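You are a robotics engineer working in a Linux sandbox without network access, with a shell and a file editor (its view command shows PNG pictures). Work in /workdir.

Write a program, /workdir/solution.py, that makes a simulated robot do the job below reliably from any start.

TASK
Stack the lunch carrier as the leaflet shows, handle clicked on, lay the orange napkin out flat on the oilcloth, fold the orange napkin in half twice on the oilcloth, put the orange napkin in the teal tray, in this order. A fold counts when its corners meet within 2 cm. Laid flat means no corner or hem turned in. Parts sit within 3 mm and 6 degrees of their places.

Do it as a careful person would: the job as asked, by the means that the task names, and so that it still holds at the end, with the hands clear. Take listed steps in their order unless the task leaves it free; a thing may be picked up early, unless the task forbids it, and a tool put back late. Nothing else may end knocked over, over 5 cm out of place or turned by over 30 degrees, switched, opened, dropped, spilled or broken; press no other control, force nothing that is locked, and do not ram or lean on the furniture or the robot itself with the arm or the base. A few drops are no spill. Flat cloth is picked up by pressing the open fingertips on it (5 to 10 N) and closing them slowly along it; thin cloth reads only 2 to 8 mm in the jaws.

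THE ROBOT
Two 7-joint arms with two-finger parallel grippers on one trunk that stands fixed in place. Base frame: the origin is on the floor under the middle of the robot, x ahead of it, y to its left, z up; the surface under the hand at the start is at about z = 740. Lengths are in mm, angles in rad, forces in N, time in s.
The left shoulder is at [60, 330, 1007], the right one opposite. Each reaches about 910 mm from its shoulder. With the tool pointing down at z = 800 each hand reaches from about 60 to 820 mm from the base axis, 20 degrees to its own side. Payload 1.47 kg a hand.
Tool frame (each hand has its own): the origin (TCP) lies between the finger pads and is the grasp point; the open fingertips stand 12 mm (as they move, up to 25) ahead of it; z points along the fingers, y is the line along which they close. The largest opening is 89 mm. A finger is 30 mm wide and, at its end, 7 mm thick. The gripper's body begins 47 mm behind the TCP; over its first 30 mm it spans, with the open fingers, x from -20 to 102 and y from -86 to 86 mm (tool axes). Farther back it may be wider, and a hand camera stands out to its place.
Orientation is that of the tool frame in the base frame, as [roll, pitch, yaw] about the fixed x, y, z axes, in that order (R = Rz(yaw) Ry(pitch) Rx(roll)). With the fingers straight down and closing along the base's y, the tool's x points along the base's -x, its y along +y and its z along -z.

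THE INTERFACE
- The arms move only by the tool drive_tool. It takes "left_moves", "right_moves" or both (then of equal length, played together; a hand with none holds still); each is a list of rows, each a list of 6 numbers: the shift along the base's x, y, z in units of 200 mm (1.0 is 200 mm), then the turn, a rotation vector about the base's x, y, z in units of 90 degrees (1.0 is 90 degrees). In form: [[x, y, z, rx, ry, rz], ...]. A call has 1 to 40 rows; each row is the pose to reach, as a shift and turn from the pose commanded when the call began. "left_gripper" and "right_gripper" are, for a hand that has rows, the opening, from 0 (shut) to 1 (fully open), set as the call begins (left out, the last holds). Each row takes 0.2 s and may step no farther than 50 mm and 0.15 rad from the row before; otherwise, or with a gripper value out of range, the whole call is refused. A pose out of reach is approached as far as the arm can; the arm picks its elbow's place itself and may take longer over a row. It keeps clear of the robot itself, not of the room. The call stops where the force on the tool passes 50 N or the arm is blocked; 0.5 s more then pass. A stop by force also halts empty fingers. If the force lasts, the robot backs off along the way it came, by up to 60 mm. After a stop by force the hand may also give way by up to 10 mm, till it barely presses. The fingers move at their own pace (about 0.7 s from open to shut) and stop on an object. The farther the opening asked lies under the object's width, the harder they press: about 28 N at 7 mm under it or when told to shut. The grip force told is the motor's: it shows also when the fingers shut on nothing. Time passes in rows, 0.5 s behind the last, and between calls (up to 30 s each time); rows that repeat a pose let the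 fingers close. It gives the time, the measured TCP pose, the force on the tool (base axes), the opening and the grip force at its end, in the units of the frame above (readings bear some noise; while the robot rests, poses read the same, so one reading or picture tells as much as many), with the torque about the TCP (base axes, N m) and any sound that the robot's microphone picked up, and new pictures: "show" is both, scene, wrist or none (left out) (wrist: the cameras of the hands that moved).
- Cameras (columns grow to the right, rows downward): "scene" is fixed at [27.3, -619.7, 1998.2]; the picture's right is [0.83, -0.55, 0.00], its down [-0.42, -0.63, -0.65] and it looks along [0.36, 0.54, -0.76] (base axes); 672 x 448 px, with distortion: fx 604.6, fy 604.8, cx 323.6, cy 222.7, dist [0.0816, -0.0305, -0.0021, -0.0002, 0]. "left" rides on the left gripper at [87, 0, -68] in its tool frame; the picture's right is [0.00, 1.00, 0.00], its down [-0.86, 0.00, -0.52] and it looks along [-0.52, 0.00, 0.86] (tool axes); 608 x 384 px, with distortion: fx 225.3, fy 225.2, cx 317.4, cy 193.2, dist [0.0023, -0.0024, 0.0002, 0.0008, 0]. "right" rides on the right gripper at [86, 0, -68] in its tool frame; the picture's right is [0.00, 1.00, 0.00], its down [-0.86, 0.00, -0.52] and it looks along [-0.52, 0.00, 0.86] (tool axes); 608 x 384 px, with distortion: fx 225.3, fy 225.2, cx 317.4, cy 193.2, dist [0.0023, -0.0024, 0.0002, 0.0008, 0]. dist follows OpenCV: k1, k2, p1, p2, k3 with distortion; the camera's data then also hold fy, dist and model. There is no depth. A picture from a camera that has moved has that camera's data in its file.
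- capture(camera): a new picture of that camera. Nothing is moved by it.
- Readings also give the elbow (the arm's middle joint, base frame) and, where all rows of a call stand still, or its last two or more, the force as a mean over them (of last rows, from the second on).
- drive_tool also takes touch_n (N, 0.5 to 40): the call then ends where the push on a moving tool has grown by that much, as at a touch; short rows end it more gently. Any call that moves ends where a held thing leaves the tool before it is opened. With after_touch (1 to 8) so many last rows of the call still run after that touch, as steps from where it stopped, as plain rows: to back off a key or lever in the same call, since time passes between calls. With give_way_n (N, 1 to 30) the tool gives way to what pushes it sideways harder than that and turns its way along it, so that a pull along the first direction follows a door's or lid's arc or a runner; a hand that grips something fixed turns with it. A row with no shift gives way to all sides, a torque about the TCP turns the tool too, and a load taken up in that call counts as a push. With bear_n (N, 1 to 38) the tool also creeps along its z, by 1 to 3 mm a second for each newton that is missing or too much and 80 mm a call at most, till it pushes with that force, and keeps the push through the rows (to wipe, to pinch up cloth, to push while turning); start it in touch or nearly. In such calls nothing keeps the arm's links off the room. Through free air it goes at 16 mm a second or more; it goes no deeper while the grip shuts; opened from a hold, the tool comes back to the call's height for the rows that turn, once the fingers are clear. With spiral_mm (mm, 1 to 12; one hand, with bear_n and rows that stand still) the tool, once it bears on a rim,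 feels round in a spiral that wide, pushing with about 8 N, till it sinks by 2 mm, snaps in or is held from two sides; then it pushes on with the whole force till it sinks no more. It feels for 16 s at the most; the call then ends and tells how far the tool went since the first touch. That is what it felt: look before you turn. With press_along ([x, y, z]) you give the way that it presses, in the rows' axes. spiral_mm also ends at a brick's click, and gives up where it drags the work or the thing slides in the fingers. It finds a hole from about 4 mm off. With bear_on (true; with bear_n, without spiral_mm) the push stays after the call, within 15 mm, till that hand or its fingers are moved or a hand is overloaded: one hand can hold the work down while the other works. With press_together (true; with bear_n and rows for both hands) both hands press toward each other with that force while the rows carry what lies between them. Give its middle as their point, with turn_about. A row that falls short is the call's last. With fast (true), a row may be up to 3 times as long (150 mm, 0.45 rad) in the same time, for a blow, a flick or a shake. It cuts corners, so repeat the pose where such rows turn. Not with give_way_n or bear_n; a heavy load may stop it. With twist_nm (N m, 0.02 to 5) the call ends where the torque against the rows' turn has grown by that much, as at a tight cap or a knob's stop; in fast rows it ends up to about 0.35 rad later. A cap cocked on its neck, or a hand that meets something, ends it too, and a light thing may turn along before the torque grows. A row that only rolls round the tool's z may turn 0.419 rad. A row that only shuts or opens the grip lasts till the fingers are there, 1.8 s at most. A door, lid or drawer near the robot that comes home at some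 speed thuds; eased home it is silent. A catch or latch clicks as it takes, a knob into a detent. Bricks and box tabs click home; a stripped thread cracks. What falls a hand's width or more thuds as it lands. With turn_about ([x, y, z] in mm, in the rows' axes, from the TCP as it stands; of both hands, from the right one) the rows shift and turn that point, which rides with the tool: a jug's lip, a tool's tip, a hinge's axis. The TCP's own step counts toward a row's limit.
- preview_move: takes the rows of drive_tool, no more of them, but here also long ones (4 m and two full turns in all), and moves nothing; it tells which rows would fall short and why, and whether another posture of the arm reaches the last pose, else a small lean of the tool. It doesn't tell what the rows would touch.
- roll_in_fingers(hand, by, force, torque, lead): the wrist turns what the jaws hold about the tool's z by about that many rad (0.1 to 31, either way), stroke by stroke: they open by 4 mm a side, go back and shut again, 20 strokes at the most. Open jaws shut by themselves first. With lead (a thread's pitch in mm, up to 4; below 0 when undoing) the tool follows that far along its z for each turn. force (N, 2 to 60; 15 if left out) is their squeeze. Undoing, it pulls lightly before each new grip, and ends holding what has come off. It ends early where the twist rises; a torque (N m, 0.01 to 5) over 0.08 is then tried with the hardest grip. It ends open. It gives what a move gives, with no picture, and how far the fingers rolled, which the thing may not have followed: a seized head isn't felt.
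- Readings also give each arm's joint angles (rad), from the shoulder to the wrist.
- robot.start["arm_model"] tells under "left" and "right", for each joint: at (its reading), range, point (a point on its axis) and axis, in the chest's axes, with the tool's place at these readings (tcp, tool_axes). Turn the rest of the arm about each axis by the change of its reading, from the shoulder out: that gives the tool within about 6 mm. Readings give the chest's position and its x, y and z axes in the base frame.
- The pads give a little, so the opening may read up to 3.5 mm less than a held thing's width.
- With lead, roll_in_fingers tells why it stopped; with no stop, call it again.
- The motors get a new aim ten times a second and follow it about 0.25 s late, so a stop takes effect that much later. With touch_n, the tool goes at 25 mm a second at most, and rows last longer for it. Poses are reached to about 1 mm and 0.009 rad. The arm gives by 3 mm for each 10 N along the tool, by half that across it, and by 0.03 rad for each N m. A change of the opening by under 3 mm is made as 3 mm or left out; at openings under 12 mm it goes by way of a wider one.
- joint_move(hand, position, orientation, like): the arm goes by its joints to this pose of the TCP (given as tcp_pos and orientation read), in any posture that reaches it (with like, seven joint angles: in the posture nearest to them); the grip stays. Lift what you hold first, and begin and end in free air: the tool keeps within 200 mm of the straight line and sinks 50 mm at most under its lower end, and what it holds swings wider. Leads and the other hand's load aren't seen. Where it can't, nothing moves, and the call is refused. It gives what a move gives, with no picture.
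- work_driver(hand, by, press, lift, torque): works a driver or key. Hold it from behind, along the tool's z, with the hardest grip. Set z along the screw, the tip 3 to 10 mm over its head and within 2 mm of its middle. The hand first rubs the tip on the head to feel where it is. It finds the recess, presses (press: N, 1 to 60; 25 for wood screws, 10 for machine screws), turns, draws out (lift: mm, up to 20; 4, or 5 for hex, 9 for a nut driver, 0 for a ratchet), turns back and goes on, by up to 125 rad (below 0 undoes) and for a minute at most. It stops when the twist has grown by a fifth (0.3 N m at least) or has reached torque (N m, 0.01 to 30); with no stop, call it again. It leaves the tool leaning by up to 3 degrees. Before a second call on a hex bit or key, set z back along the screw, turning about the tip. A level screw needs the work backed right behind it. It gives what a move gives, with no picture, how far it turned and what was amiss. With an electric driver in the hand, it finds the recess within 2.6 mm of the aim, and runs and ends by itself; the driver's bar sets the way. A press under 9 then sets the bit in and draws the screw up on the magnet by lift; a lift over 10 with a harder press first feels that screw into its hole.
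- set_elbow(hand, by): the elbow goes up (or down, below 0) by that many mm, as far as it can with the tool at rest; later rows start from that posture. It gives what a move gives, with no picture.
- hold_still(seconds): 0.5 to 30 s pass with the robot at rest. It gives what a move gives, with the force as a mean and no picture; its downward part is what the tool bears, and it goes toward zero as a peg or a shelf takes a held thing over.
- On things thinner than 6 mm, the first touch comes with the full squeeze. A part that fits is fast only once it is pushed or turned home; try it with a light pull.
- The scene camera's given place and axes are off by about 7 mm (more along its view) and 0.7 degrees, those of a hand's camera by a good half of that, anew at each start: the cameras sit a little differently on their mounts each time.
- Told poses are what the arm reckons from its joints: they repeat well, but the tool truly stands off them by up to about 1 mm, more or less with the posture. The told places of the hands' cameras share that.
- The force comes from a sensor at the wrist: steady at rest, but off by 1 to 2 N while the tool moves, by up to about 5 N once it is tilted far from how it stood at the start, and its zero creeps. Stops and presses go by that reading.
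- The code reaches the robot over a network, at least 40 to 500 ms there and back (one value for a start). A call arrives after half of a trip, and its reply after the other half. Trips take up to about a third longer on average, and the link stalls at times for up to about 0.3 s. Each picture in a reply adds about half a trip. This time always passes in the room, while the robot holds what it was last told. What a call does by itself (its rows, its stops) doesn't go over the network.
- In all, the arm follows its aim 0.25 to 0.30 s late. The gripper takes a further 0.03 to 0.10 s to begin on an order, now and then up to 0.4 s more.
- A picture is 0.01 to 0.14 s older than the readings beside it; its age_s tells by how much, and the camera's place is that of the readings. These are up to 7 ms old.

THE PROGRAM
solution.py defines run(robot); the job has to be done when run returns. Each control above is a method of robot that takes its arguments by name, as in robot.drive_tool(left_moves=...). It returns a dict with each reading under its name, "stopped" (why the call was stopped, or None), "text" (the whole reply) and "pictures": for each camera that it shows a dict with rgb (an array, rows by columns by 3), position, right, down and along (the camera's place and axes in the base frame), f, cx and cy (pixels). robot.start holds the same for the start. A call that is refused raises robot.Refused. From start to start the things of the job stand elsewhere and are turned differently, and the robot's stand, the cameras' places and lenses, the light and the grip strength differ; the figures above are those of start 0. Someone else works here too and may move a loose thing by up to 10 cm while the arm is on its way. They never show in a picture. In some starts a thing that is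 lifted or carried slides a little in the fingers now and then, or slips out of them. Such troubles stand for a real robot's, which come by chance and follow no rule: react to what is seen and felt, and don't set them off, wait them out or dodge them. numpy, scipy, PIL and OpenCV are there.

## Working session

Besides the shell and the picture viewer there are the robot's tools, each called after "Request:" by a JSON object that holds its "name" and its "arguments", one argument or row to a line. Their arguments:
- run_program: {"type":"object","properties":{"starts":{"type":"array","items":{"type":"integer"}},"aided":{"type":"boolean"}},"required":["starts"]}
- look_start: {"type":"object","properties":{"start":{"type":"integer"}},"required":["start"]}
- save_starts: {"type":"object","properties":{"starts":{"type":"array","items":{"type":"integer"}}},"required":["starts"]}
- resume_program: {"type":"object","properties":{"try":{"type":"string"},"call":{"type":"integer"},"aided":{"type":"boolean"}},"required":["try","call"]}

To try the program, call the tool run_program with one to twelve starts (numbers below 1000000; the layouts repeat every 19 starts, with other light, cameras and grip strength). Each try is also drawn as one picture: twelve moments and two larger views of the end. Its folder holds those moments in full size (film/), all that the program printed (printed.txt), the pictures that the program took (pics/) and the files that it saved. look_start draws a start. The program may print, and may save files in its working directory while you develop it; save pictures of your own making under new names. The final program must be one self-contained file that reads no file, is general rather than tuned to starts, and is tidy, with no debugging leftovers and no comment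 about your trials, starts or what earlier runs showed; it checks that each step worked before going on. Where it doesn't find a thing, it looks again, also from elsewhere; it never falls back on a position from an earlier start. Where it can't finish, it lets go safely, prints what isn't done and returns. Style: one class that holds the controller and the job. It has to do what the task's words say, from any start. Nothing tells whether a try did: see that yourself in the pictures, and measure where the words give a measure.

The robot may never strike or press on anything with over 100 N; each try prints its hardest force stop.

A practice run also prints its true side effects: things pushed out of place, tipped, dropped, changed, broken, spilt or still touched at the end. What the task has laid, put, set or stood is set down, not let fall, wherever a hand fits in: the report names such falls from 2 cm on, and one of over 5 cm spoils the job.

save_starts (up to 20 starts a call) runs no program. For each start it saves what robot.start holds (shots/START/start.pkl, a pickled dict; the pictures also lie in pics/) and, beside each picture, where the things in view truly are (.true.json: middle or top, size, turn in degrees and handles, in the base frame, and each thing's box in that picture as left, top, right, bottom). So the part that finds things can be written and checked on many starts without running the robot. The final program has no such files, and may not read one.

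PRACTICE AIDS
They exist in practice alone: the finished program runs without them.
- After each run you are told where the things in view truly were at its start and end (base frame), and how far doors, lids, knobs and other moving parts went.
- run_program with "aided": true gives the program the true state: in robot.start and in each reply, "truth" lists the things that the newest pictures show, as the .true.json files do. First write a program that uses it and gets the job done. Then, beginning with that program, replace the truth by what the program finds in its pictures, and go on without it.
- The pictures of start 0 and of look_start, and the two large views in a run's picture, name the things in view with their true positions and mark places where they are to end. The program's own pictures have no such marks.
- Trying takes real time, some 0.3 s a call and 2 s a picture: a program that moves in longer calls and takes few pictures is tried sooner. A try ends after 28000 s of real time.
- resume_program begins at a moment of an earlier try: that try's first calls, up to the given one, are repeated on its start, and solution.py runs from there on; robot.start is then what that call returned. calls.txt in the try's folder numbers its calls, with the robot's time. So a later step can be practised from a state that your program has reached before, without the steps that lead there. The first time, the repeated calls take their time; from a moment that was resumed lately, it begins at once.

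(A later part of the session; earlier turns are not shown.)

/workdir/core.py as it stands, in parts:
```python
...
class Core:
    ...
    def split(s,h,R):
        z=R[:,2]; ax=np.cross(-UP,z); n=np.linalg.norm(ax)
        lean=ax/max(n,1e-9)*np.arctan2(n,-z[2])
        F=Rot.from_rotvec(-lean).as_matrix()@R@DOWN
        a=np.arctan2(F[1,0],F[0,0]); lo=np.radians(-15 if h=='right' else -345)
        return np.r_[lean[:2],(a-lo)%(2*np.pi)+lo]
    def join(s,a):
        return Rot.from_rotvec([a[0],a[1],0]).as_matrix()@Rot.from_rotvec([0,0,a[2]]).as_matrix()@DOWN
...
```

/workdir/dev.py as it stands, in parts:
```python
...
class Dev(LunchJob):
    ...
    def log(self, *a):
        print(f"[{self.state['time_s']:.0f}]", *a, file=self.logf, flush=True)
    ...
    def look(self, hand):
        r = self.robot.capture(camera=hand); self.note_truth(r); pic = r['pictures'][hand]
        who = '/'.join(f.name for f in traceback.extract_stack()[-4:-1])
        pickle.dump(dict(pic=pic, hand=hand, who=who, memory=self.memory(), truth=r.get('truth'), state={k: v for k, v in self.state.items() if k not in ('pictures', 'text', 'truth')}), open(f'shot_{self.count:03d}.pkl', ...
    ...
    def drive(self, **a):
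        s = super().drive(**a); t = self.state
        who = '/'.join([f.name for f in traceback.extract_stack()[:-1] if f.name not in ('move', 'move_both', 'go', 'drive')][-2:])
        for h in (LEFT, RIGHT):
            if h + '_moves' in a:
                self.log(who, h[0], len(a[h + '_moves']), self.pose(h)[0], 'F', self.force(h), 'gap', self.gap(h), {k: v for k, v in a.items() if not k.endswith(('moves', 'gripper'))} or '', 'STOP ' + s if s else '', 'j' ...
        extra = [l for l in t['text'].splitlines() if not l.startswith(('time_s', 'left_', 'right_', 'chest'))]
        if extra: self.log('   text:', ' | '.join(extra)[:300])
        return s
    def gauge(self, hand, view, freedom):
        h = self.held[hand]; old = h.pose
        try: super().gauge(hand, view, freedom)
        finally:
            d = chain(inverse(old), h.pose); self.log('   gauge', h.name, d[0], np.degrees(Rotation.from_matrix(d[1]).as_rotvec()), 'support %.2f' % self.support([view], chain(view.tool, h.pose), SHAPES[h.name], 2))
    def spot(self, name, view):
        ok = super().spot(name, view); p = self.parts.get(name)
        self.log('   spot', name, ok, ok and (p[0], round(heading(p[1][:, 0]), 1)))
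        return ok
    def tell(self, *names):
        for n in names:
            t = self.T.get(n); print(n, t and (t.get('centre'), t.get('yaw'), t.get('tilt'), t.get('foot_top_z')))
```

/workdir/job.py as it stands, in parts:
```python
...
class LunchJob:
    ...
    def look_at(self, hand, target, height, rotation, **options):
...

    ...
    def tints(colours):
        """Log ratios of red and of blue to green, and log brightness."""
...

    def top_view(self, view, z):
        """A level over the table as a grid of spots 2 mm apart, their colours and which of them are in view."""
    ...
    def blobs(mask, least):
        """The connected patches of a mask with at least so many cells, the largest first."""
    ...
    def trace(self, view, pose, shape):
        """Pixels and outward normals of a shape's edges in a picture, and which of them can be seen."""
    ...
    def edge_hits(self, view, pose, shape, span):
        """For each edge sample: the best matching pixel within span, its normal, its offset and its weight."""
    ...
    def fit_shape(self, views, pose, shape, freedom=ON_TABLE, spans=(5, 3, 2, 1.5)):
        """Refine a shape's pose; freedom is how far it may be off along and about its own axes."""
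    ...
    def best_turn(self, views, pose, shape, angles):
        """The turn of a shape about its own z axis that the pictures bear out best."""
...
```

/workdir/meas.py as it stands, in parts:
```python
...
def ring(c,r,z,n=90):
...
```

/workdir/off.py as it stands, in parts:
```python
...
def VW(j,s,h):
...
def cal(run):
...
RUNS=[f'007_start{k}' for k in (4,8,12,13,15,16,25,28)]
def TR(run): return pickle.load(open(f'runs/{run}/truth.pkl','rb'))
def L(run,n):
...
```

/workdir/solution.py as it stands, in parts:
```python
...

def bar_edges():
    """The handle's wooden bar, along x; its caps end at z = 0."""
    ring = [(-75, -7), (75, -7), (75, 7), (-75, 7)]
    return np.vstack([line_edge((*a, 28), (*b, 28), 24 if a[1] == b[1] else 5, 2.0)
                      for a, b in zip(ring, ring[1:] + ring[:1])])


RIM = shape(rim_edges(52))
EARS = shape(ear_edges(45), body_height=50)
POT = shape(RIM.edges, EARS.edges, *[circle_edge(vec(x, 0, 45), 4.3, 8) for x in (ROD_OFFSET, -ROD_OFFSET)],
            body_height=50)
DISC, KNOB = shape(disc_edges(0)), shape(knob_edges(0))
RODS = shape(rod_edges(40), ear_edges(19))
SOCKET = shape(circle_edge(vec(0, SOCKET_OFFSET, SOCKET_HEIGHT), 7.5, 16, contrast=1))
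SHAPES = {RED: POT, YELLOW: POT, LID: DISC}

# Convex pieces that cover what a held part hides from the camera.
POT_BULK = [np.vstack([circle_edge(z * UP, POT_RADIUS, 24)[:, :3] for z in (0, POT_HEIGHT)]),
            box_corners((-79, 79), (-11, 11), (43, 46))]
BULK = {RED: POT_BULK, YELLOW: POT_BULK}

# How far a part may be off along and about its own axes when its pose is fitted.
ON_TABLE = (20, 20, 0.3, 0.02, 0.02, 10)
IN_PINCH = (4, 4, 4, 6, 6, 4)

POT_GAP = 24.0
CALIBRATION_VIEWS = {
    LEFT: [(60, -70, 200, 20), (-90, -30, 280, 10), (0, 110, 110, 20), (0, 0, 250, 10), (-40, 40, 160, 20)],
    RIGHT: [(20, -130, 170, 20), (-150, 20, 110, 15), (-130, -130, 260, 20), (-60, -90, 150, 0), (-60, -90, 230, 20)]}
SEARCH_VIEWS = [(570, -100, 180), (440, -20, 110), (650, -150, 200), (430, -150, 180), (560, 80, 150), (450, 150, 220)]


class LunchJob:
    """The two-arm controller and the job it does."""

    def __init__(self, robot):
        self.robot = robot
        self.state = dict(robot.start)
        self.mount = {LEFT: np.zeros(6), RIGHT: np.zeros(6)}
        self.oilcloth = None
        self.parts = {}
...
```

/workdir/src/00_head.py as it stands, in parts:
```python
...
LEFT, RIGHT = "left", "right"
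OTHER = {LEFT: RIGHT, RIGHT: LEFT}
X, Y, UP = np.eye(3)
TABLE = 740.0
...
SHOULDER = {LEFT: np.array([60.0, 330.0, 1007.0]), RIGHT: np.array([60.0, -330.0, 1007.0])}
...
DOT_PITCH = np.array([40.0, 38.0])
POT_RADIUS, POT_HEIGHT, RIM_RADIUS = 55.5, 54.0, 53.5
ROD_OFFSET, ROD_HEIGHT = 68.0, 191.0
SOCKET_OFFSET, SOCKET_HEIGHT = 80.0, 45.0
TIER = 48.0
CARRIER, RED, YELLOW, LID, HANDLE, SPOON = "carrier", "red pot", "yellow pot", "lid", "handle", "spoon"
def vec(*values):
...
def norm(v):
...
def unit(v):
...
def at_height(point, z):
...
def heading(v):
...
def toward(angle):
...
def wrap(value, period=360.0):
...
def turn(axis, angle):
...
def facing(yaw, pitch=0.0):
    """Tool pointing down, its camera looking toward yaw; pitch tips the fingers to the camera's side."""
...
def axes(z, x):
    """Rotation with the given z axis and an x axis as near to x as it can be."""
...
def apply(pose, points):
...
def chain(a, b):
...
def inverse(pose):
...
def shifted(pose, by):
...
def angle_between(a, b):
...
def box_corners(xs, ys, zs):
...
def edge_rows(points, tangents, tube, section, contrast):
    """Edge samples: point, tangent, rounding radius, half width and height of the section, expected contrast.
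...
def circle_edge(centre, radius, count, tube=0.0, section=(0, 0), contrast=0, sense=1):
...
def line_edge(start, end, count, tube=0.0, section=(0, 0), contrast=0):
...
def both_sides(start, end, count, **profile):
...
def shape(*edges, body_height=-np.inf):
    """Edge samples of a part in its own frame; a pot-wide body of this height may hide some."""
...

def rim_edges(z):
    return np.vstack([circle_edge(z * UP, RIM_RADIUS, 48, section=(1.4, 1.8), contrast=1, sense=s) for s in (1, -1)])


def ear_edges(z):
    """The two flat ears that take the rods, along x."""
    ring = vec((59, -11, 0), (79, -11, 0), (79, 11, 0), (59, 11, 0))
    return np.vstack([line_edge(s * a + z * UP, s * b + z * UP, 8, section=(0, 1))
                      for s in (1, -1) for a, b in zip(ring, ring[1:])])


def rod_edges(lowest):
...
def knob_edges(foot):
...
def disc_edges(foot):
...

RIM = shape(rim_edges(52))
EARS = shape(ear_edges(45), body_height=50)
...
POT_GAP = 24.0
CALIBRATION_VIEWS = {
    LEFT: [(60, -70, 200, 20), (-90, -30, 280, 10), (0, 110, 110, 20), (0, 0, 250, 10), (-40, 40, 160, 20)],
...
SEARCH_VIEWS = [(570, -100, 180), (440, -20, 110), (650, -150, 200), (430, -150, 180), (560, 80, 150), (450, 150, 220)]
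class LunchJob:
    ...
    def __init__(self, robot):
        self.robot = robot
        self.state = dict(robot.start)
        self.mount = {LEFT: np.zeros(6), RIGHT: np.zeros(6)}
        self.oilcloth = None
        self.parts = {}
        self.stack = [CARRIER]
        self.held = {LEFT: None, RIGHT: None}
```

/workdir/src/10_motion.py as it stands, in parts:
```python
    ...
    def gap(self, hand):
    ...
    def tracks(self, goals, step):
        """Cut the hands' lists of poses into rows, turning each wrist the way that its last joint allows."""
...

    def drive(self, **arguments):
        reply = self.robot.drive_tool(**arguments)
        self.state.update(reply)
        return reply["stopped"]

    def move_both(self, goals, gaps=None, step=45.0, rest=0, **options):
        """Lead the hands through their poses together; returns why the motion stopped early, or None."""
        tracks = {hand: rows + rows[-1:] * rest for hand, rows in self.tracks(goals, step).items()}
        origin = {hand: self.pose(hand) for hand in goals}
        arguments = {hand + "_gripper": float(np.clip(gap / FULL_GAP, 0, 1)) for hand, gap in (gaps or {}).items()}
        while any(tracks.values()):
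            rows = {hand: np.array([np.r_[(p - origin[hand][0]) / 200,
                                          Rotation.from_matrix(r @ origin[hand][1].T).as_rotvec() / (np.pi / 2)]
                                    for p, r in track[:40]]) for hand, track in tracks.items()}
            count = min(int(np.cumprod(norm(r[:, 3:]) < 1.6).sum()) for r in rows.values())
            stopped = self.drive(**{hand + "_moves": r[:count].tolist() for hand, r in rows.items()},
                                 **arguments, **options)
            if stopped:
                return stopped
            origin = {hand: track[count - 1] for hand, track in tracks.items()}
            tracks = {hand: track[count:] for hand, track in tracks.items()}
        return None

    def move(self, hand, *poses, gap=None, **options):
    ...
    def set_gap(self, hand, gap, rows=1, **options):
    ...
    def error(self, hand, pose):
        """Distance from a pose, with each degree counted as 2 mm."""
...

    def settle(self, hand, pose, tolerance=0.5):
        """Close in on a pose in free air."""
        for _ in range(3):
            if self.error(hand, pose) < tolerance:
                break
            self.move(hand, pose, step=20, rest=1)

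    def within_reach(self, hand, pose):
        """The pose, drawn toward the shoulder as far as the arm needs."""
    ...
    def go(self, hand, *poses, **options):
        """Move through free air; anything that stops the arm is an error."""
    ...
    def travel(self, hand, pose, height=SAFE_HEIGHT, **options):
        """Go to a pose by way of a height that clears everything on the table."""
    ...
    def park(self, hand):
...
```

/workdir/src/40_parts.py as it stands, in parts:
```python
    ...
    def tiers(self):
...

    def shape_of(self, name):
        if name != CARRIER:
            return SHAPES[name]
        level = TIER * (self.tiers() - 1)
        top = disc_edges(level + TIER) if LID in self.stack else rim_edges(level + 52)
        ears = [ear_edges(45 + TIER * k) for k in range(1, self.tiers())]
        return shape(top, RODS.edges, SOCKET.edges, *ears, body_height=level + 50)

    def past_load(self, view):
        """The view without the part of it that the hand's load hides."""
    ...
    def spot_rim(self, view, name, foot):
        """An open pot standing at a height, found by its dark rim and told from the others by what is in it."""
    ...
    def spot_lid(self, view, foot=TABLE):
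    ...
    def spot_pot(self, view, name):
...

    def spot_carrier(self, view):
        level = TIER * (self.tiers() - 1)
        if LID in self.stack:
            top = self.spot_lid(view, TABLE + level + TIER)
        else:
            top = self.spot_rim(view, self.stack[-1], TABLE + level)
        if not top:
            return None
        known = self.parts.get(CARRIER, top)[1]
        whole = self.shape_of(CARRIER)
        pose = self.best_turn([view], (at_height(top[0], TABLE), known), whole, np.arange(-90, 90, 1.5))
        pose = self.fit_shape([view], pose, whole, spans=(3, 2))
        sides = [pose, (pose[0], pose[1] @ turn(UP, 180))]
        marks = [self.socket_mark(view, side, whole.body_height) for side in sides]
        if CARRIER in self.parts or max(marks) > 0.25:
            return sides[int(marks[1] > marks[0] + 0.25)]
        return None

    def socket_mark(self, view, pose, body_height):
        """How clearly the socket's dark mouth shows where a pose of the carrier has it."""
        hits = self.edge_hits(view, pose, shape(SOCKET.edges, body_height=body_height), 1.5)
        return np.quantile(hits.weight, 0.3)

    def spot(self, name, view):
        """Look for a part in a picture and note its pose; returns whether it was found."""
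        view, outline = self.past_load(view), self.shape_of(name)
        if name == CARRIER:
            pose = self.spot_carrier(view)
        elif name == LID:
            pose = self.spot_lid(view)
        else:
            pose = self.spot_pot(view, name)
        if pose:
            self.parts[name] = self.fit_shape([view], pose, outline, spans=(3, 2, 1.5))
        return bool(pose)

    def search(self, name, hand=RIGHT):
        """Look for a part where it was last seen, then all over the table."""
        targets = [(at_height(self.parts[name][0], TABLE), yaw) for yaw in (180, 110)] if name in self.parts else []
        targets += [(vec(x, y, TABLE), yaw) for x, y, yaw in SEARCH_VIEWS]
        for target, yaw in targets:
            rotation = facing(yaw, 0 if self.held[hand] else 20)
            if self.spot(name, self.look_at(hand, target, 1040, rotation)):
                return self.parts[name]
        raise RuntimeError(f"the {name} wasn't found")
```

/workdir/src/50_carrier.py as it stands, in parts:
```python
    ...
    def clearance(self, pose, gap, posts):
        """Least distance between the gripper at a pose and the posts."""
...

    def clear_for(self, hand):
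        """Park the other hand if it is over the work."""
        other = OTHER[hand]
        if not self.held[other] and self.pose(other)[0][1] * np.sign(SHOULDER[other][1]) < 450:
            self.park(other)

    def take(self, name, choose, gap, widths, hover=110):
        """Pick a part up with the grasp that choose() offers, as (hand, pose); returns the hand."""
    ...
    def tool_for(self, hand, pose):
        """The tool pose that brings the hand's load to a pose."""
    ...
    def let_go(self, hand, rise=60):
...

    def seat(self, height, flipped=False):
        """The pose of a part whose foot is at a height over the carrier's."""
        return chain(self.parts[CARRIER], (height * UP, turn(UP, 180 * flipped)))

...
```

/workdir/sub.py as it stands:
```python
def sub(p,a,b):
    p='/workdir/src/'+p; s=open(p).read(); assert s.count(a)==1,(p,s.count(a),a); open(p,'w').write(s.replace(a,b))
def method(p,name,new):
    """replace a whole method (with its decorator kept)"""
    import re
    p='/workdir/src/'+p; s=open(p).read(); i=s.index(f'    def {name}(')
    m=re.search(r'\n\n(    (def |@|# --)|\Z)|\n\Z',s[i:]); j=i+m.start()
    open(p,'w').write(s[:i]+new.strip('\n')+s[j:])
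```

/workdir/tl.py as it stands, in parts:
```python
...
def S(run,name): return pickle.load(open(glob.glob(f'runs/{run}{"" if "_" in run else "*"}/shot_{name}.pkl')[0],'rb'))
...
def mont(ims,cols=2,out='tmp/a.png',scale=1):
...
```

View /workdir/tmp/a.png

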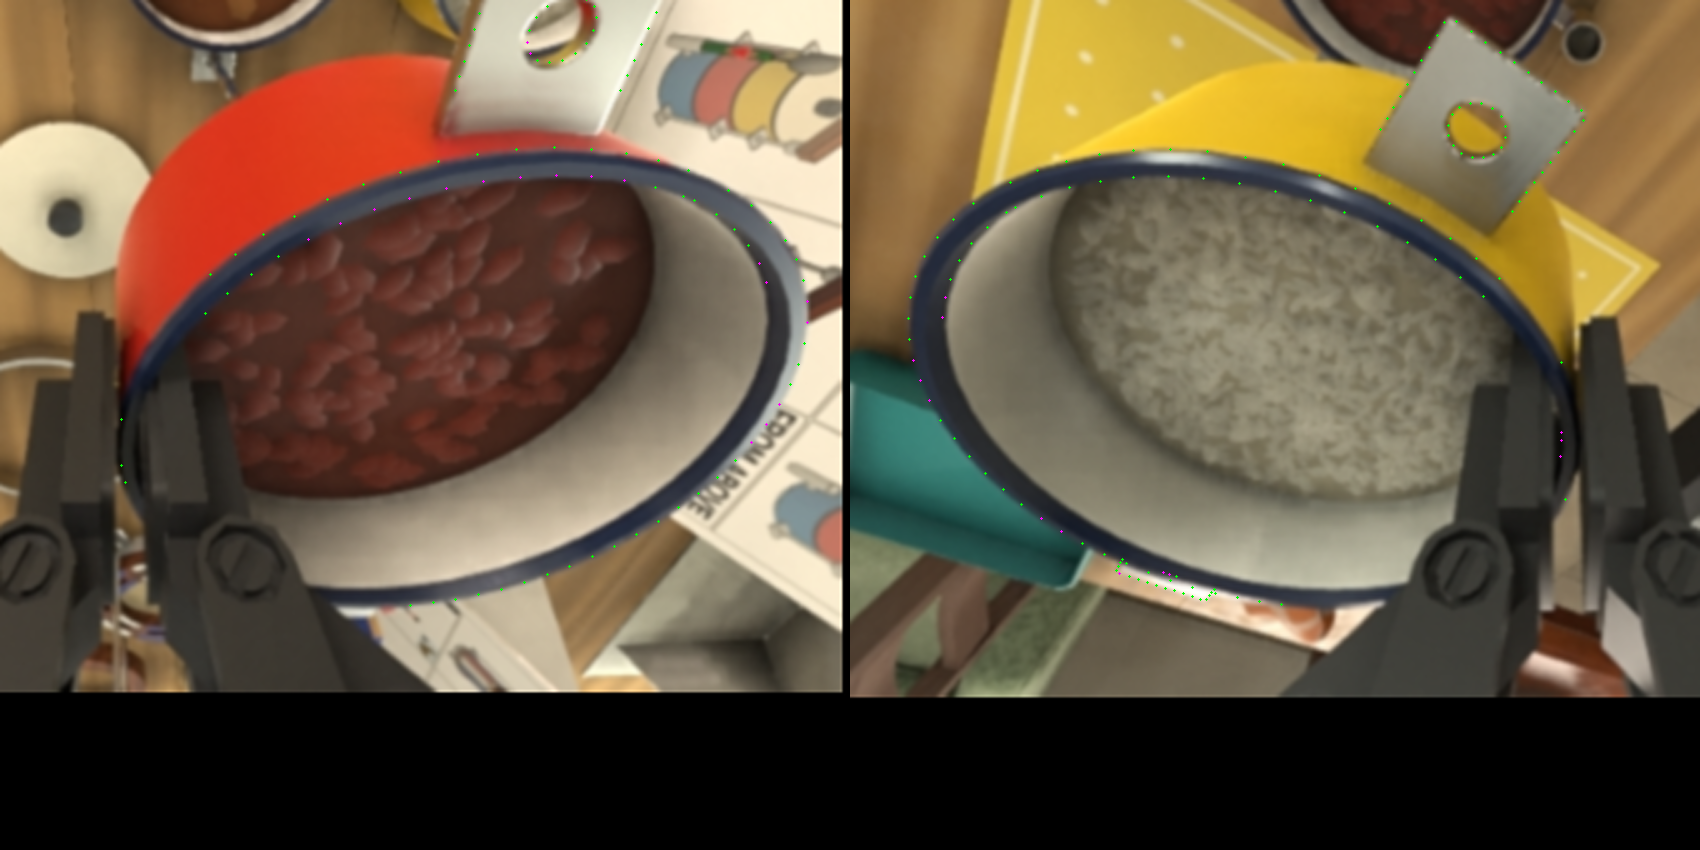

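```bash
cd /workdir && python - <<'E'
from sub import *
sub('00_head.py','RIM_RADIUS = 55.5, 54.0, 53.5','RIM_RADIUS = 55.5, 54.0, 53.3')
sub('00_head.py','''def rim_edges(z):
    return np.vstack([circle_edge(z * UP, RIM_RADIUS, 48, section=(1.4, 1.8), contrast=1, sense=s) for s in (1, -1)])
''','''def rim_edges(foot):
    return np.vstack([circle_edge((foot + 52.8) * UP, RIM_RADIUS, 48, section=(1.45, 1.1), contrast=1, sense=sense)
                      for sense in (1, -1)])
''')
sub('00_head.py','''line_edge(s * a + z * UP, s * b + z * UP, 8, section=(0, 1))
                      for s in (1, -1) for a, b in zip(ring, ring[1:])])''','''line_edge(s * a + z * UP, s * b + z * UP, 8) for s in (1, -1) for a, b in zip(ring, ring[1:])])''')
s=open('src/00_head.py').read()
i=s.index('RIM = shape'); j=s.index('CALIBRATION_VIEWS')
s=s[:i]+'''def bar_edges():
    """The handle's bar, along x; the caps under it end at z = 0."""
    return np.vstack([both_sides((-75, 0, 22), (75, 0, 22), 24, tube=1.5, section=(7.5, 6.5))]
                     + [line_edge((75.5 * s, -7 * s, 22), (75.5 * s, 7 * s, 22), 6, 1.5, (0, 6.5)) for s in (1, -1)])


def cap_edges():
    return np.vstack([np.vstack([both_sides((x, 0, 2), (x, 0, 12), 5, tube=8), line_edge((x - 5, 0, 0), (x + 5, 0, 0), 5)])
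                      for x in (ROD_OFFSET, -ROD_OFFSET)])


def grip_edges():
    """The spoon's green grip, which rises along z from its end."""
    return np.vstack([both_sides((0, 0, 6), (0, 0, 82), 20, tube=6, contrast=1),
                      line_edge((-2, 0, 5), (2, 0, 5), 3, 5, contrast=1), line_edge((2, 0, 5), (-2, 0, 5), 3, 5, contrast=1)])


def bowl_edges():
    """The rim of the spoon's bowl, which is as wide as x and hollow toward -y."""
    radial = circle_edge(vec(0, 0, 0), 1, 24)
    flat = vec((16, 0, 0), (0, 0, 24), (0, 0, 0))
    return edge_rows(radial[:, :3] @ flat + (0, -1, 128), unit(radial[:, 3:6] @ flat), 0, (0, 0), 0)


RIM = shape(rim_edges(0))
EARS = shape(ear_edges(45.6), body_height=POT_HEIGHT)
POT = shape(RIM.edges, EARS.edges, *[circle_edge(vec(x, 0, 45.6), 4, 8) for x in (ROD_OFFSET, -ROD_OFFSET)],
            body_height=POT_HEIGHT)
DISC, KNOB = shape(disc_edges(0)), shape(knob_edges(0))
RODS = shape(rod_edges(40), ear_edges(20))
SOCKET = shape(circle_edge(vec(0, SOCKET_OFFSET, SOCKET_HEIGHT), 7.5, 16, contrast=1))
BAR, GRIP = shape(bar_edges()), shape(grip_edges())
SHAPES = {RED: POT, YELLOW: POT, LID: DISC, HANDLE: BAR, SPOON: shape(GRIP.edges, bowl_edges())}

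# Convex pieces that cover what a held part hides from the camera.
POT_BULK = [np.vstack([circle_edge(z * UP, POT_RADIUS, 24)[:, :3] for z in (0, POT_HEIGHT)]),
            box_corners((-79, 79), (-11, 11), (43, 46))]
BULK = {RED: POT_BULK, YELLOW: POT_BULK, LID: [DISC.edges[:, :3]],
        HANDLE: [box_corners((-77, 77), (-9, 9), (0, 30))],
        SPOON: [box_corners((-6, 6), (-6, 6), (0, 104)), box_corners((-16, 16), (-6, 8), (104, 152))]}

# How far a part may be off along and about its own axes when its pose is fitted.
ON_TABLE = (20, 20, 0.3, 0.02, 0.02, 10)
IN_PINCH = (3, 3, 3, 4, 4, 3)

POT_GAP = 24.0
'''+s[j:]
s=s.replace('''        self.parts = {}
''','''        self.aim = {}
        self.parts = {}
''')
open('src/00_head.py','w').write(s)

sub('10_motion.py','''        origin = {hand: self.pose(hand) for hand in goals}
''','''        origin = {hand: self.commanded(hand) for hand in goals}
''')
sub('10_motion.py','''            origin = {hand: track[count - 1] for hand, track in tracks.items()}
''','''            origin = {hand: track[count - 1] for hand, track in tracks.items()}
            self.aim.update(origin)
''')
sub('10_motion.py','''    def drive(self, **arguments):
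        reply = self.robot.drive_tool(**arguments)
        self.state.update(reply)
''','''    def commanded(self, hand):
        """The pose that the next rows will count from."""
        return self.aim[hand] if hand in self.aim and self.error(hand, self.aim[hand]) < 3 else self.pose(hand)

    def drive(self, **arguments):
        reply = self.robot.drive_tool(**arguments)
        self.state.update(reply)
        if reply["stopped"] or "bear_n" in arguments:
            self.aim.clear()
''')
sub('10_motion.py','tolerance=0.5','tolerance=1.0')

method('40_parts.py','shape_of','''
    def shape_of(self, name):
        if name != CARRIER:
            return SHAPES[name]
        level = TIER * (self.tiers() - 1)
        top = disc_edges(level + TIER) if LID in self.stack else rim_edges(level)
        ears = [ear_edges(45.6 + TIER * k) for k in range(1, self.tiers())]
        return shape(top, RODS.edges, SOCKET.edges, *ears, body_height=level + POT_HEIGHT - 2)
''')
method('40_parts.py','spot_carrier','''
    def spot_carrier(self, view):
        level = TIER * (self.tiers() - 1)
        if LID in self.stack:
            top = self.spot_lid(view, TABLE + level + TIER)
        else:
            top = self.spot_rim(view, self.stack[-1], TABLE + level)
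        if not top:
            return None
        known = self.parts.get(CARRIER, top)[1]
        whole = self.shape_of(CARRIER)
        pose = self.best_turn([view], (at_height(top[0], TABLE), known), whole, np.arange(-90, 90, 1.5))
        pose = self.fit_shape([view], pose, whole, spans=(3, 2))
        if self.edge_hits(view, pose, shape(RODS.edges, body_height=whole.body_height), 1).weight.sum() < 35:
            return None
        sides = [pose, (pose[0], pose[1] @ turn(UP, 180))]
        marks = [self.socket_mark(view, side, whole.body_height) for side in sides]
        if CARRIER in self.parts or max(marks) > 0.25:
            return sides[int(marks[1] > marks[0] + 0.25)]
        return None

    def strips(self, view, z, matches, length):
        """Middle and heading of each narrow patch of about this length whose tints match."""
        spots, colours, seen = self.top_view(view, z)
        red, blue, _ = self.tints(colours)
        wood = seen & (red > 0.08) & (red < 0.36) & (blue > -0.62) & (blue < -0.28)
        if not wood.any():
            return
        for blob in self.blobs(matches(red - np.median(red[wood]), blue - np.median(blue[wood])) & seen, length):
            points = spots[blob] - spots[blob].mean(0)
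            along, across = np.linalg.svd(points, full_matrices=False)[2][:2]
            if 0.8 < np.ptp(points @ along) / length < 1.25 and np.ptp(points @ across) < 40:
                yield spots[blob].mean(0), heading(along)

    def spot_handle(self, view):
        """The handle, standing on its caps or lying on either side."""
        def reddish(red, blue):
            return (red > 0.06) & (red < 0.42) & (red + blue > 0.12)

        for middle, yaw in self.strips(view, TABLE + 18, reddish, 154):
            options = []
            for roll, height in ((0, 22), (90, 9), (-90, 9)):
                rotation = turn(UP, yaw) @ turn(X, roll)
                pose = at_height(middle, TABLE + height) - 22 * rotation[:, 2], rotation
                pose = self.fit_shape([view], pose, BAR, self.lying(pose), (8, 5, 3, 2))
                caps = self.colours(view, apply(pose, box_corners((-71, -65, 65, 71), [0], (4, 7, 10))) + 5 * UP)
                red, blue, _ = self.tints(caps[0])
                shine = np.mean((red < 0.15) & (blue > -0.3) & caps[1]) if roll else 0.5
                if self.support([view], pose, BAR, 1.5) > 0.55:
                    options.append((shine, roll, pose))
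            if options:
                return max(options)[2]
        return None

    def spot_spoon(self, view):
        for middle, yaw in self.strips(view, TABLE + 6, lambda red, blue: (red < -0.4) & (blue < 0.1), 86):
            for along in (toward(yaw), -toward(yaw)):
                pose = at_height(middle - 43 * along, TABLE + 6), axes(along, np.cross(UP, along))
                bowl, seen = self.colours(view, apply(pose, box_corners((-9, 9), [0], (116, 128, 140))))
                red, blue, _ = self.tints(bowl)
                if np.mean((abs(red) < 0.15) & (blue > -0.3) & seen) > 0.6:
                    return self.fit_shape([view], pose, SHAPES[SPOON], self.lying(pose))
        return None

    @staticmethod
    def lying(pose):
        """How far a part that rests on the table in this pose may be off, along and about its own axes."""
        upright = abs(pose[1][2]) > 0.7
        return np.r_[np.where(upright, 0.3, 20), np.where(upright, 10, 0.02)]
''')
method('40_parts.py','spot','''
    def spot(self, name, view):
        """Look for a part anywhere in a picture and note its pose; returns whether it was found."""
        finders = {CARRIER: self.spot_carrier, LID: self.spot_lid, HANDLE: self.spot_handle, SPOON: self.spot_spoon}
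        pose = finders[name](view) if name in finders else self.spot_pot(view, name)
        if pose:
            self.parts[name] = self.fit_shape([view], pose, self.shape_of(name), self.lying(pose), (3, 2, 1.5))
        return bool(pose)

    def track(self, name, view):
        """Refine a part's pose from a picture; returns whether it is still about where it was."""
        view, outline = self.past_load(view), self.shape_of(name)
        pose = self.fit_shape([view], self.parts[name], outline, np.minimum(self.lying(self.parts[name]), 2))
        there = self.support([view], pose, outline) > 0.58
        if there:
            self.parts[name] = pose
        return there
''')
method('40_parts.py','search','''
    def search(self, name, hand=RIGHT):
        """Look for a part where it was last seen, then all over the table."""
        self.clear_for(hand)
        targets = [(at_height(self.parts[name][0], TABLE), yaw) for yaw in (180, 110)] if name in self.parts else []
        for target, yaw in targets + [(vec(x, y, TABLE), yaw) for x, y, yaw in SEARCH_VIEWS]:
            if self.spot(name, self.look_at(hand, target, 1040, facing(yaw if hand == RIGHT else -yaw, 20), gap=0)):
                return
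        raise RuntimeError(f"the {name} wasn't found")
''')
method('50_carrier.py','clear_for','''
    def clear_for(self, hand):
        """Park the other hand if it is over the work."""
        other = OTHER[hand]
        if self.pose(other)[0][1] * np.sign(SHOULDER[other][1]) < 450:
            self.park(other)
''')
method('50_carrier.py','take','''
    def take(self, name, choose, gap, widths):
        """Pick a part up with the grasp that choose offers; returns the hand that holds it."""
        if name not in self.parts:
            self.search(name)
        for _ in range(5):
            hand, planned = choose(None)
            self.clear_for(hand)
            above = self.within_reach(hand, shifted(planned, 110 * UP))
            self.travel(hand, above, gap=gap)
            view = self.look(hand)
            if not (self.spot(name, view) or self.track(name, view)):
                self.search(name, hand)
                continue
            grasp = choose((hand, planned))[1]
            if norm(grasp[0] - planned[0]) < 12 and angle_between(grasp[1], planned[1]) < 10:
                break
        else:
            raise RuntimeError(f"the {name} doesn't stay put")
        found = self.parts.pop(name)
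        self.go(hand, self.within_reach(hand, shifted(grasp, 70 * UP)), shifted(grasp, 30 * UP), step=25, rest=1)
        if self.move(hand, grasp, touch_n=6, rest=1) and self.error(hand, grasp) > 4:
            raise RuntimeError(f"the fingers met something over the {name}")
        self.set_gap(hand, 0, 2)
        if not widths[0] < self.gap(hand) < widths[1]:
            raise RuntimeError(f"the fingers didn't close on the {name}")
        self.held[hand] = SimpleNamespace(name=name, pose=chain(inverse(self.pose(hand)), found), origin=found, gap=gap)
        self.go(hand, shifted(self.pose(hand), 15 * UP), step=8)
        return hand

    def best_grasp(self, name, candidates, gap, planned):
        """Of (grasp, pose at the carrier, merit), the one with most room and reach; a planned one is kept to."""
        posts, options = self.posts(name), []
        for grasp, over, merit in candidates:
            room = self.clearance(grasp, gap, posts) - 2
            for hand in planned[:1] if planned else OTHER:
                ease = max(self.ease(hand, pose) for pose in over)
                margin = min(room, self.ease(hand, grasp), ease, 10)
                bonus = merit + (hand == RIGHT) + min(ease, 40) / 20
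                if planned:
                    bonus -= angle_between(grasp[1], planned[1][1]) / 2
                options.append((margin + bonus, margin, hand, grasp))
        _, margin, hand, grasp = max(options, key=lambda option: option[0])
        if margin < -1 and not planned:
            raise RuntimeError(f"no hand can get at the {name}")
        return hand, grasp
''')
method('50_carrier.py','gauge','''
    def gauge(self, hand, view, freedom=IN_PINCH):
        """Measure how the hand's load sits in the fingers."""
        held = self.held[hand]
        outline, best = SHAPES[held.name], (0, None)
        for spans in ((4, 3, 2), (8, 5, 3, 2), (20, 14, 9, 5, 3, 2)):
            pose = self.fit_shape([view], chain(view.tool, held.pose), outline, freedom, spans)
            support = self.support([view], pose, outline, 1.5)
            if support > best[0] + 0.05:
                best = support, pose
        if best[0] < 0.5:
            raise RuntimeError(f"the {held.name} isn't in the fingers as it should be")
        held.pose = chain(inverse(view.tool), best[1])
''')
s=open('src/50_carrier.py').read()
s=s[:s.index('    def seat(')]+'''    def seat(self, height, angle=0.0):
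        """The pose of a part whose foot is at a height over the carrier's, turned by an angle against it."""
        return chain(self.parts[CARRIER], (height * UP, turn(UP, angle)))

    def line_up(self, hand, angles, freedom=IN_PINCH):
        """Hold the load over the carrier and measure both; returns the angle at which it is to go on."""
        for _ in range(3):
            overs = {angle: self.tool_for(hand, self.seat(ROD_HEIGHT + 12, angle)) for angle in angles}
            angle = max(overs, key=lambda a: min(self.ease(hand, shifted(overs[a], -20 * UP)), 25)
                        - angle_between(overs[a][1], self.pose(hand)[1]) / 90)
            self.travel(hand, self.within_reach(hand, overs[angle]))
            view = self.look(hand)
            self.gauge(hand, view, freedom)
            if self.track(CARRIER, view):
                return angle
            self.search(CARRIER, OTHER[hand])
            self.clear_for(hand)
        raise RuntimeError("the carrier doesn't stay put")

    def lower(self, hand, start, end, angle, force=4):
        """Lower the load from one height over the carrier's foot till it touches; returns how far above end."""
        ready = self.tool_for(hand, self.seat(start, angle))
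        if self.pose(hand)[0][2] > ready[0][2] + 20:
            self.go(hand, shifted(ready, 15 * UP), step=20)
        self.go(hand, ready, step=8, rest=2)
        self.settle(hand, ready)
        self.move(hand, self.tool_for(hand, self.seat(end - 6, angle)), touch_n=force, step=8)
        return self.load_height(hand) - end

    def load_height(self, hand):
        return chain(self.pose(hand), self.held[hand].pose)[0][2] - TABLE

    def feel_in(self, hand, force, radius):
        """Let the load, which rests on a rim, feel its way down."""
        self.drive(**{hand + "_moves": [[0.0] * 6] * 2}, bear_n=force, spiral_mm=radius, press_along=[0, 0, -1])

    def pot_grasp(self, name, planned):
        """A pinch on the pot's wall, best at right angles to its ears."""
        candidates = []
        for angle in np.arange(0, 360, 7.5):
            for side in (90, -90):
                local = 52.5 * toward(angle) + (POT_HEIGHT + 5) * UP, facing(angle + side)
                overs = [chain(self.seat(ROD_HEIGHT - 25, flip), local) for flip in (0, 180)]
                candidates.append((chain(self.parts[name], local), overs, 3 * abs(toward(angle)[1])))
        return self.best_grasp(name, candidates, POT_GAP, planned)

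    def stack_pot(self, name):
        hand = self.take(name, lambda planned: self.pot_grasp(name, planned), POT_GAP, (0.5, 10))
        foot = TIER * self.tiers()
        for _ in range(4):
            angle = self.line_up(hand, (0, 180))
            if self.lower(hand, ROD_HEIGHT - 38, foot, angle) < 12 and self.track(CARRIER, self.look(hand)):
                break
        else:
            raise RuntimeError(f"the {name} doesn't go down the rods")
        if self.load_height(hand) > foot + 3:
            self.feel_in(hand, 6, 3)
        self.let_go(hand)
        self.stack.append(name)

    def lid_grasp(self, planned):
        grasps = [(self.parts[LID][0] + 36 * UP, facing(yaw)) for yaw in range(0, 360, 10)]
        overs = [chain(self.seat(ROD_HEIGHT + 48), (0 * UP, facing(yaw))) for yaw in (0, 180)]
        candidates = [(grasp, overs, -angle_between(grasp[1], facing(160)) / 60) for grasp in grasps]
        return self.best_grasp(LID, candidates, 44, planned)

    def put_lid(self):
        hand = self.take(LID, self.lid_grasp, 44, (14, 26))
        held = self.held[hand]
        held.pose = held.pose[0], held.pose[1] @ turn(UP, heading(held.pose[1][0]))
        angle = self.line_up(hand, (0, 180), (2, 2, 2, 3, 3, 0.01))
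        if self.lower(hand, 3 * TIER + 16, 3 * TIER, angle) > 3:
            self.feel_in(hand, 6, 4)
        self.let_go(hand)
        self.stack.append(LID)

    def handle_grasp(self, planned):
        """A standing handle is taken across its middle; a lying one beside it, to clear the lid's knob later."""
        pose, candidates = self.parts[HANDLE], []
        standing = pose[1][2, 2] > 0.7
        for offset in [0] if standing else (-34, 34):
            for flip in (0, 180):
                place = at_height(apply(pose, (offset, 0, 22)), TABLE + (34 if standing else 27))
                grasp = place, facing(heading(pose[1][:, 0]) + flip)
                overs = [chain(self.seat(ROD_HEIGHT, angle), chain(inverse(pose), grasp)) for angle in (0, 180)]
                candidates.append((grasp, overs, -2 * np.sign(offset * grasp[1][:, 0] @ pose[1][:, 0])))
        return self.best_grasp(HANDLE, candidates, 34, planned)

    def put_handle(self):
        hand = self.take(HANDLE, self.handle_grasp, 34, (10, 22))
        angle = self.line_up(hand, (0, 180), (3, 1, 2, 0.5, 4, 0.5))
        self.lower(hand, ROD_HEIGHT + 6, ROD_HEIGHT - 14, angle)
        self.look(hand)
        self.set_gap(hand, 0, 10, bear_n=30, press_along=[0, 0, -1])
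        self.look(hand)
        self.let_go(hand)
        self.stack.append(HANDLE)

'''
open('src/50_carrier.py','w').write(s)
s=open('dev.py').read()
s=s.replace("def gauge(self, hand, view, freedom):","def gauge(self, hand, view, freedom=IN_PINCH):")
s+='''    def track(self, name, view):
        ok = super().track(name, view); p = self.parts[name]; v = self.past_load(view); o = self.shape_of(name)
        self.log('   track', name, ok, p[0], '%.1f' % heading(p[1][:, 0]), 'support %.2f seen %d/%d' % (self.support([v], p, o), self.trace(v, p, o)[2].sum(), len(o.edges)))
        return ok
'''
s=s.replace("ok and (p[0], round(heading(p[1][:, 0]), 1)))","*((p[0], '%.1f' % heading(p[1][:, 0]), p[1][:, 2]) if ok else ()))")
s=s.replace('''' | '.join(extra)[:300])''','''' | '.join(extra)[:400])''').replace("('time_s', 'left_', 'right_', 'chest')","('time_s', 'left_', 'right_', 'chest', 'left joints allow', 'right joints allow', 'stopped in row')")
s=s.replace("'STOP ' + s if s else ''","'STOP ' + s.split('hand):')[-1][:60] if s else ''")
open('dev.py','w').write(s)
E
cat > t2.py <<'E'
from off import *
ims=[]
def chk(j,v,T,tag):
    out=[]
    for name,n in ((HANDLE,'carrier handle'),(SPOON,'lunch spoon')):
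        j.parts={}; t=T.get(n); c=vec(*t['centre'])
        if j.spot(name,v):
            p=j.parts[name]; m=apply(p,(0,0,15 if name==HANDLE else 75.5))
            dy=wrap(heading(p[1][:,0])-t['yaw'],180)
            out.append(f"{name[:3]} {np.round(m-c,1)} {dy:5.1f} up{p[1][2,2]:.0f} tilt{t['tilt']} {j.support([v],p,SHAPES[name]):.2f}")
            if 'han' in tag or 'low' in tag: ims.append(over(j,v,p,SHAPES[name],100,1.8))
        else: out.append(f"{name[:3]} -{'vis' if j.colours(v,c+vec([70,0,0],[-70,0,0]))[1].all() else '   '}       ")
    print(tag.ljust(18),' | '.join(out))
for run in RUNS:
    j=cal(run); T=TR(run)
    for n in 'survey han low'.split() if run[-2:] in ('t4','t8','28') else ['survey']: chk(j,VW(j,S(run,n),RIGHT),T,run[4:]+n)
for k in (0,8,12,15):
    for n in (7,8):
        j,v=L(f'008_start{k}',n); chk(j,v,j.T,f'{k} {n}')
mont(ims,5)
E
python t2.py
```

```text
start4survey       han [-1.2 -0.5 -0.1]   0.3 up1 tilt0 0.72 | spo [ 1.2 -3.6 -0.1]   2.0 up-0 tilt90 0.66
start4han          han [1.4 0.  0.1]   0.0 up1 tilt0 0.66 | spo [ 0.2 -3.7 -0. ]   2.3 up-0 tilt90 0.64
start4low          han [ 2.5  2.4 -9.6]   0.1 up1 tilt0 0.69 | spo [-1.   0.7  0.1]  -1.2 up-0 tilt90 0.66
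start8survey       han -           | spo -          
start8han          han [ 2.3 -0.1  0.2]  -0.1 up1 tilt0 0.68 | spo [-0.7  1.5  0.1]  -1.7 up-0 tilt90 0.62
start8low          han [-1.2  1.4 -8.5]  -0.1 up1 tilt0 0.78 | spo [-0.8  0.7 -0. ]  -1.1 up-0 tilt90 0.48
start12survey      han [-11.7  -6.8   5.9]   0.9 up1 tilt90 0.56 | spo [-2.3  1.5  0. ]  -1.8 up0 tilt90 0.50
start13survey      han [-2.  -0.2 -0.1]   0.0 up-0 tilt90 0.82 | spo -          
start15survey      han [  4.1  -1.3 -11.3]  -0.0 up1 tilt0 0.73 | spo [-0.7  2.5 -0.1]  -2.4 up-0 tilt90 0.49
start16survey      han [ 5.   0.5 -0.1]  -0.6 up1 tilt0 0.78 | spo -          
start25survey      han [ 2.5  0.1 -0. ]   0.2 up1 tilt0 0.57 | spo [-4.7  1.3  0.1]  -1.2 up0 tilt90 0.53
start28survey      han [-4.6 -2.8 -0.1]  -0.3 up0 tilt90 0.88 | spo [ 1.3 -4.6 -0.1]   2.0 up-0 tilt90 0.74
start28han         han [13.3 -1.5  0.1]  -0.4 up-0 tilt90 0.83 | spo [-0.  -4.3 -0. ]   2.0 up-0 tilt90 0.81
start28low         han [ 20.3  -5.6 -28.7]  -0.4 up1 tilt90 0.72 | spo [0.5 0.2 0. ]  -1.9 up-0 tilt90 0.72
0 7                han [ 0.3 -0.7 -0. ]  -0.2 up1 tilt0 0.55 | spo [-0.9  2.6 -0.1]  -3.5 up-0 tilt90 0.65
0 8                han [-2.9 -1.2  0. ]  -0.2 up1 tilt0 0.57 | spo [ 0.6 -4.1  0.1]   1.2 up0 tilt90 0.68
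8 7                han [-2.1 -1.2 -0.1]  -0.3 up1 tilt0 0.68 | spo [-1.2  1.7  0. ]  -2.8 up0 tilt90 0.63
8 8                han [-2.9 -1.5 -0.1]  -0.3 up1 tilt0 0.69 | spo -          
12 7               han [-4.7 -6.2  6. ]   2.0 up1 tilt90 0.44 | spo [ 0.2 -5.2 -0. ]   2.7 up-0 tilt90 0.66
12 8               han [ 3.4 -1.5 -0. ]  -0.0 up0 tilt90 0.76 | spo -          
15 7               han [-0.6 -1.4 -0. ]   0.7 up1 tilt0 0.56 | spo [ 0.1  3.7 -0.1]  -5.7 up-0 tilt90 0.75
15 8               han [-3.9  6.5 -6. ]   1.4 up-0 tilt0 0.62 | spo [-0.6  1.7 -0.1]  -4.0 up-0 tilt90 0.74
```

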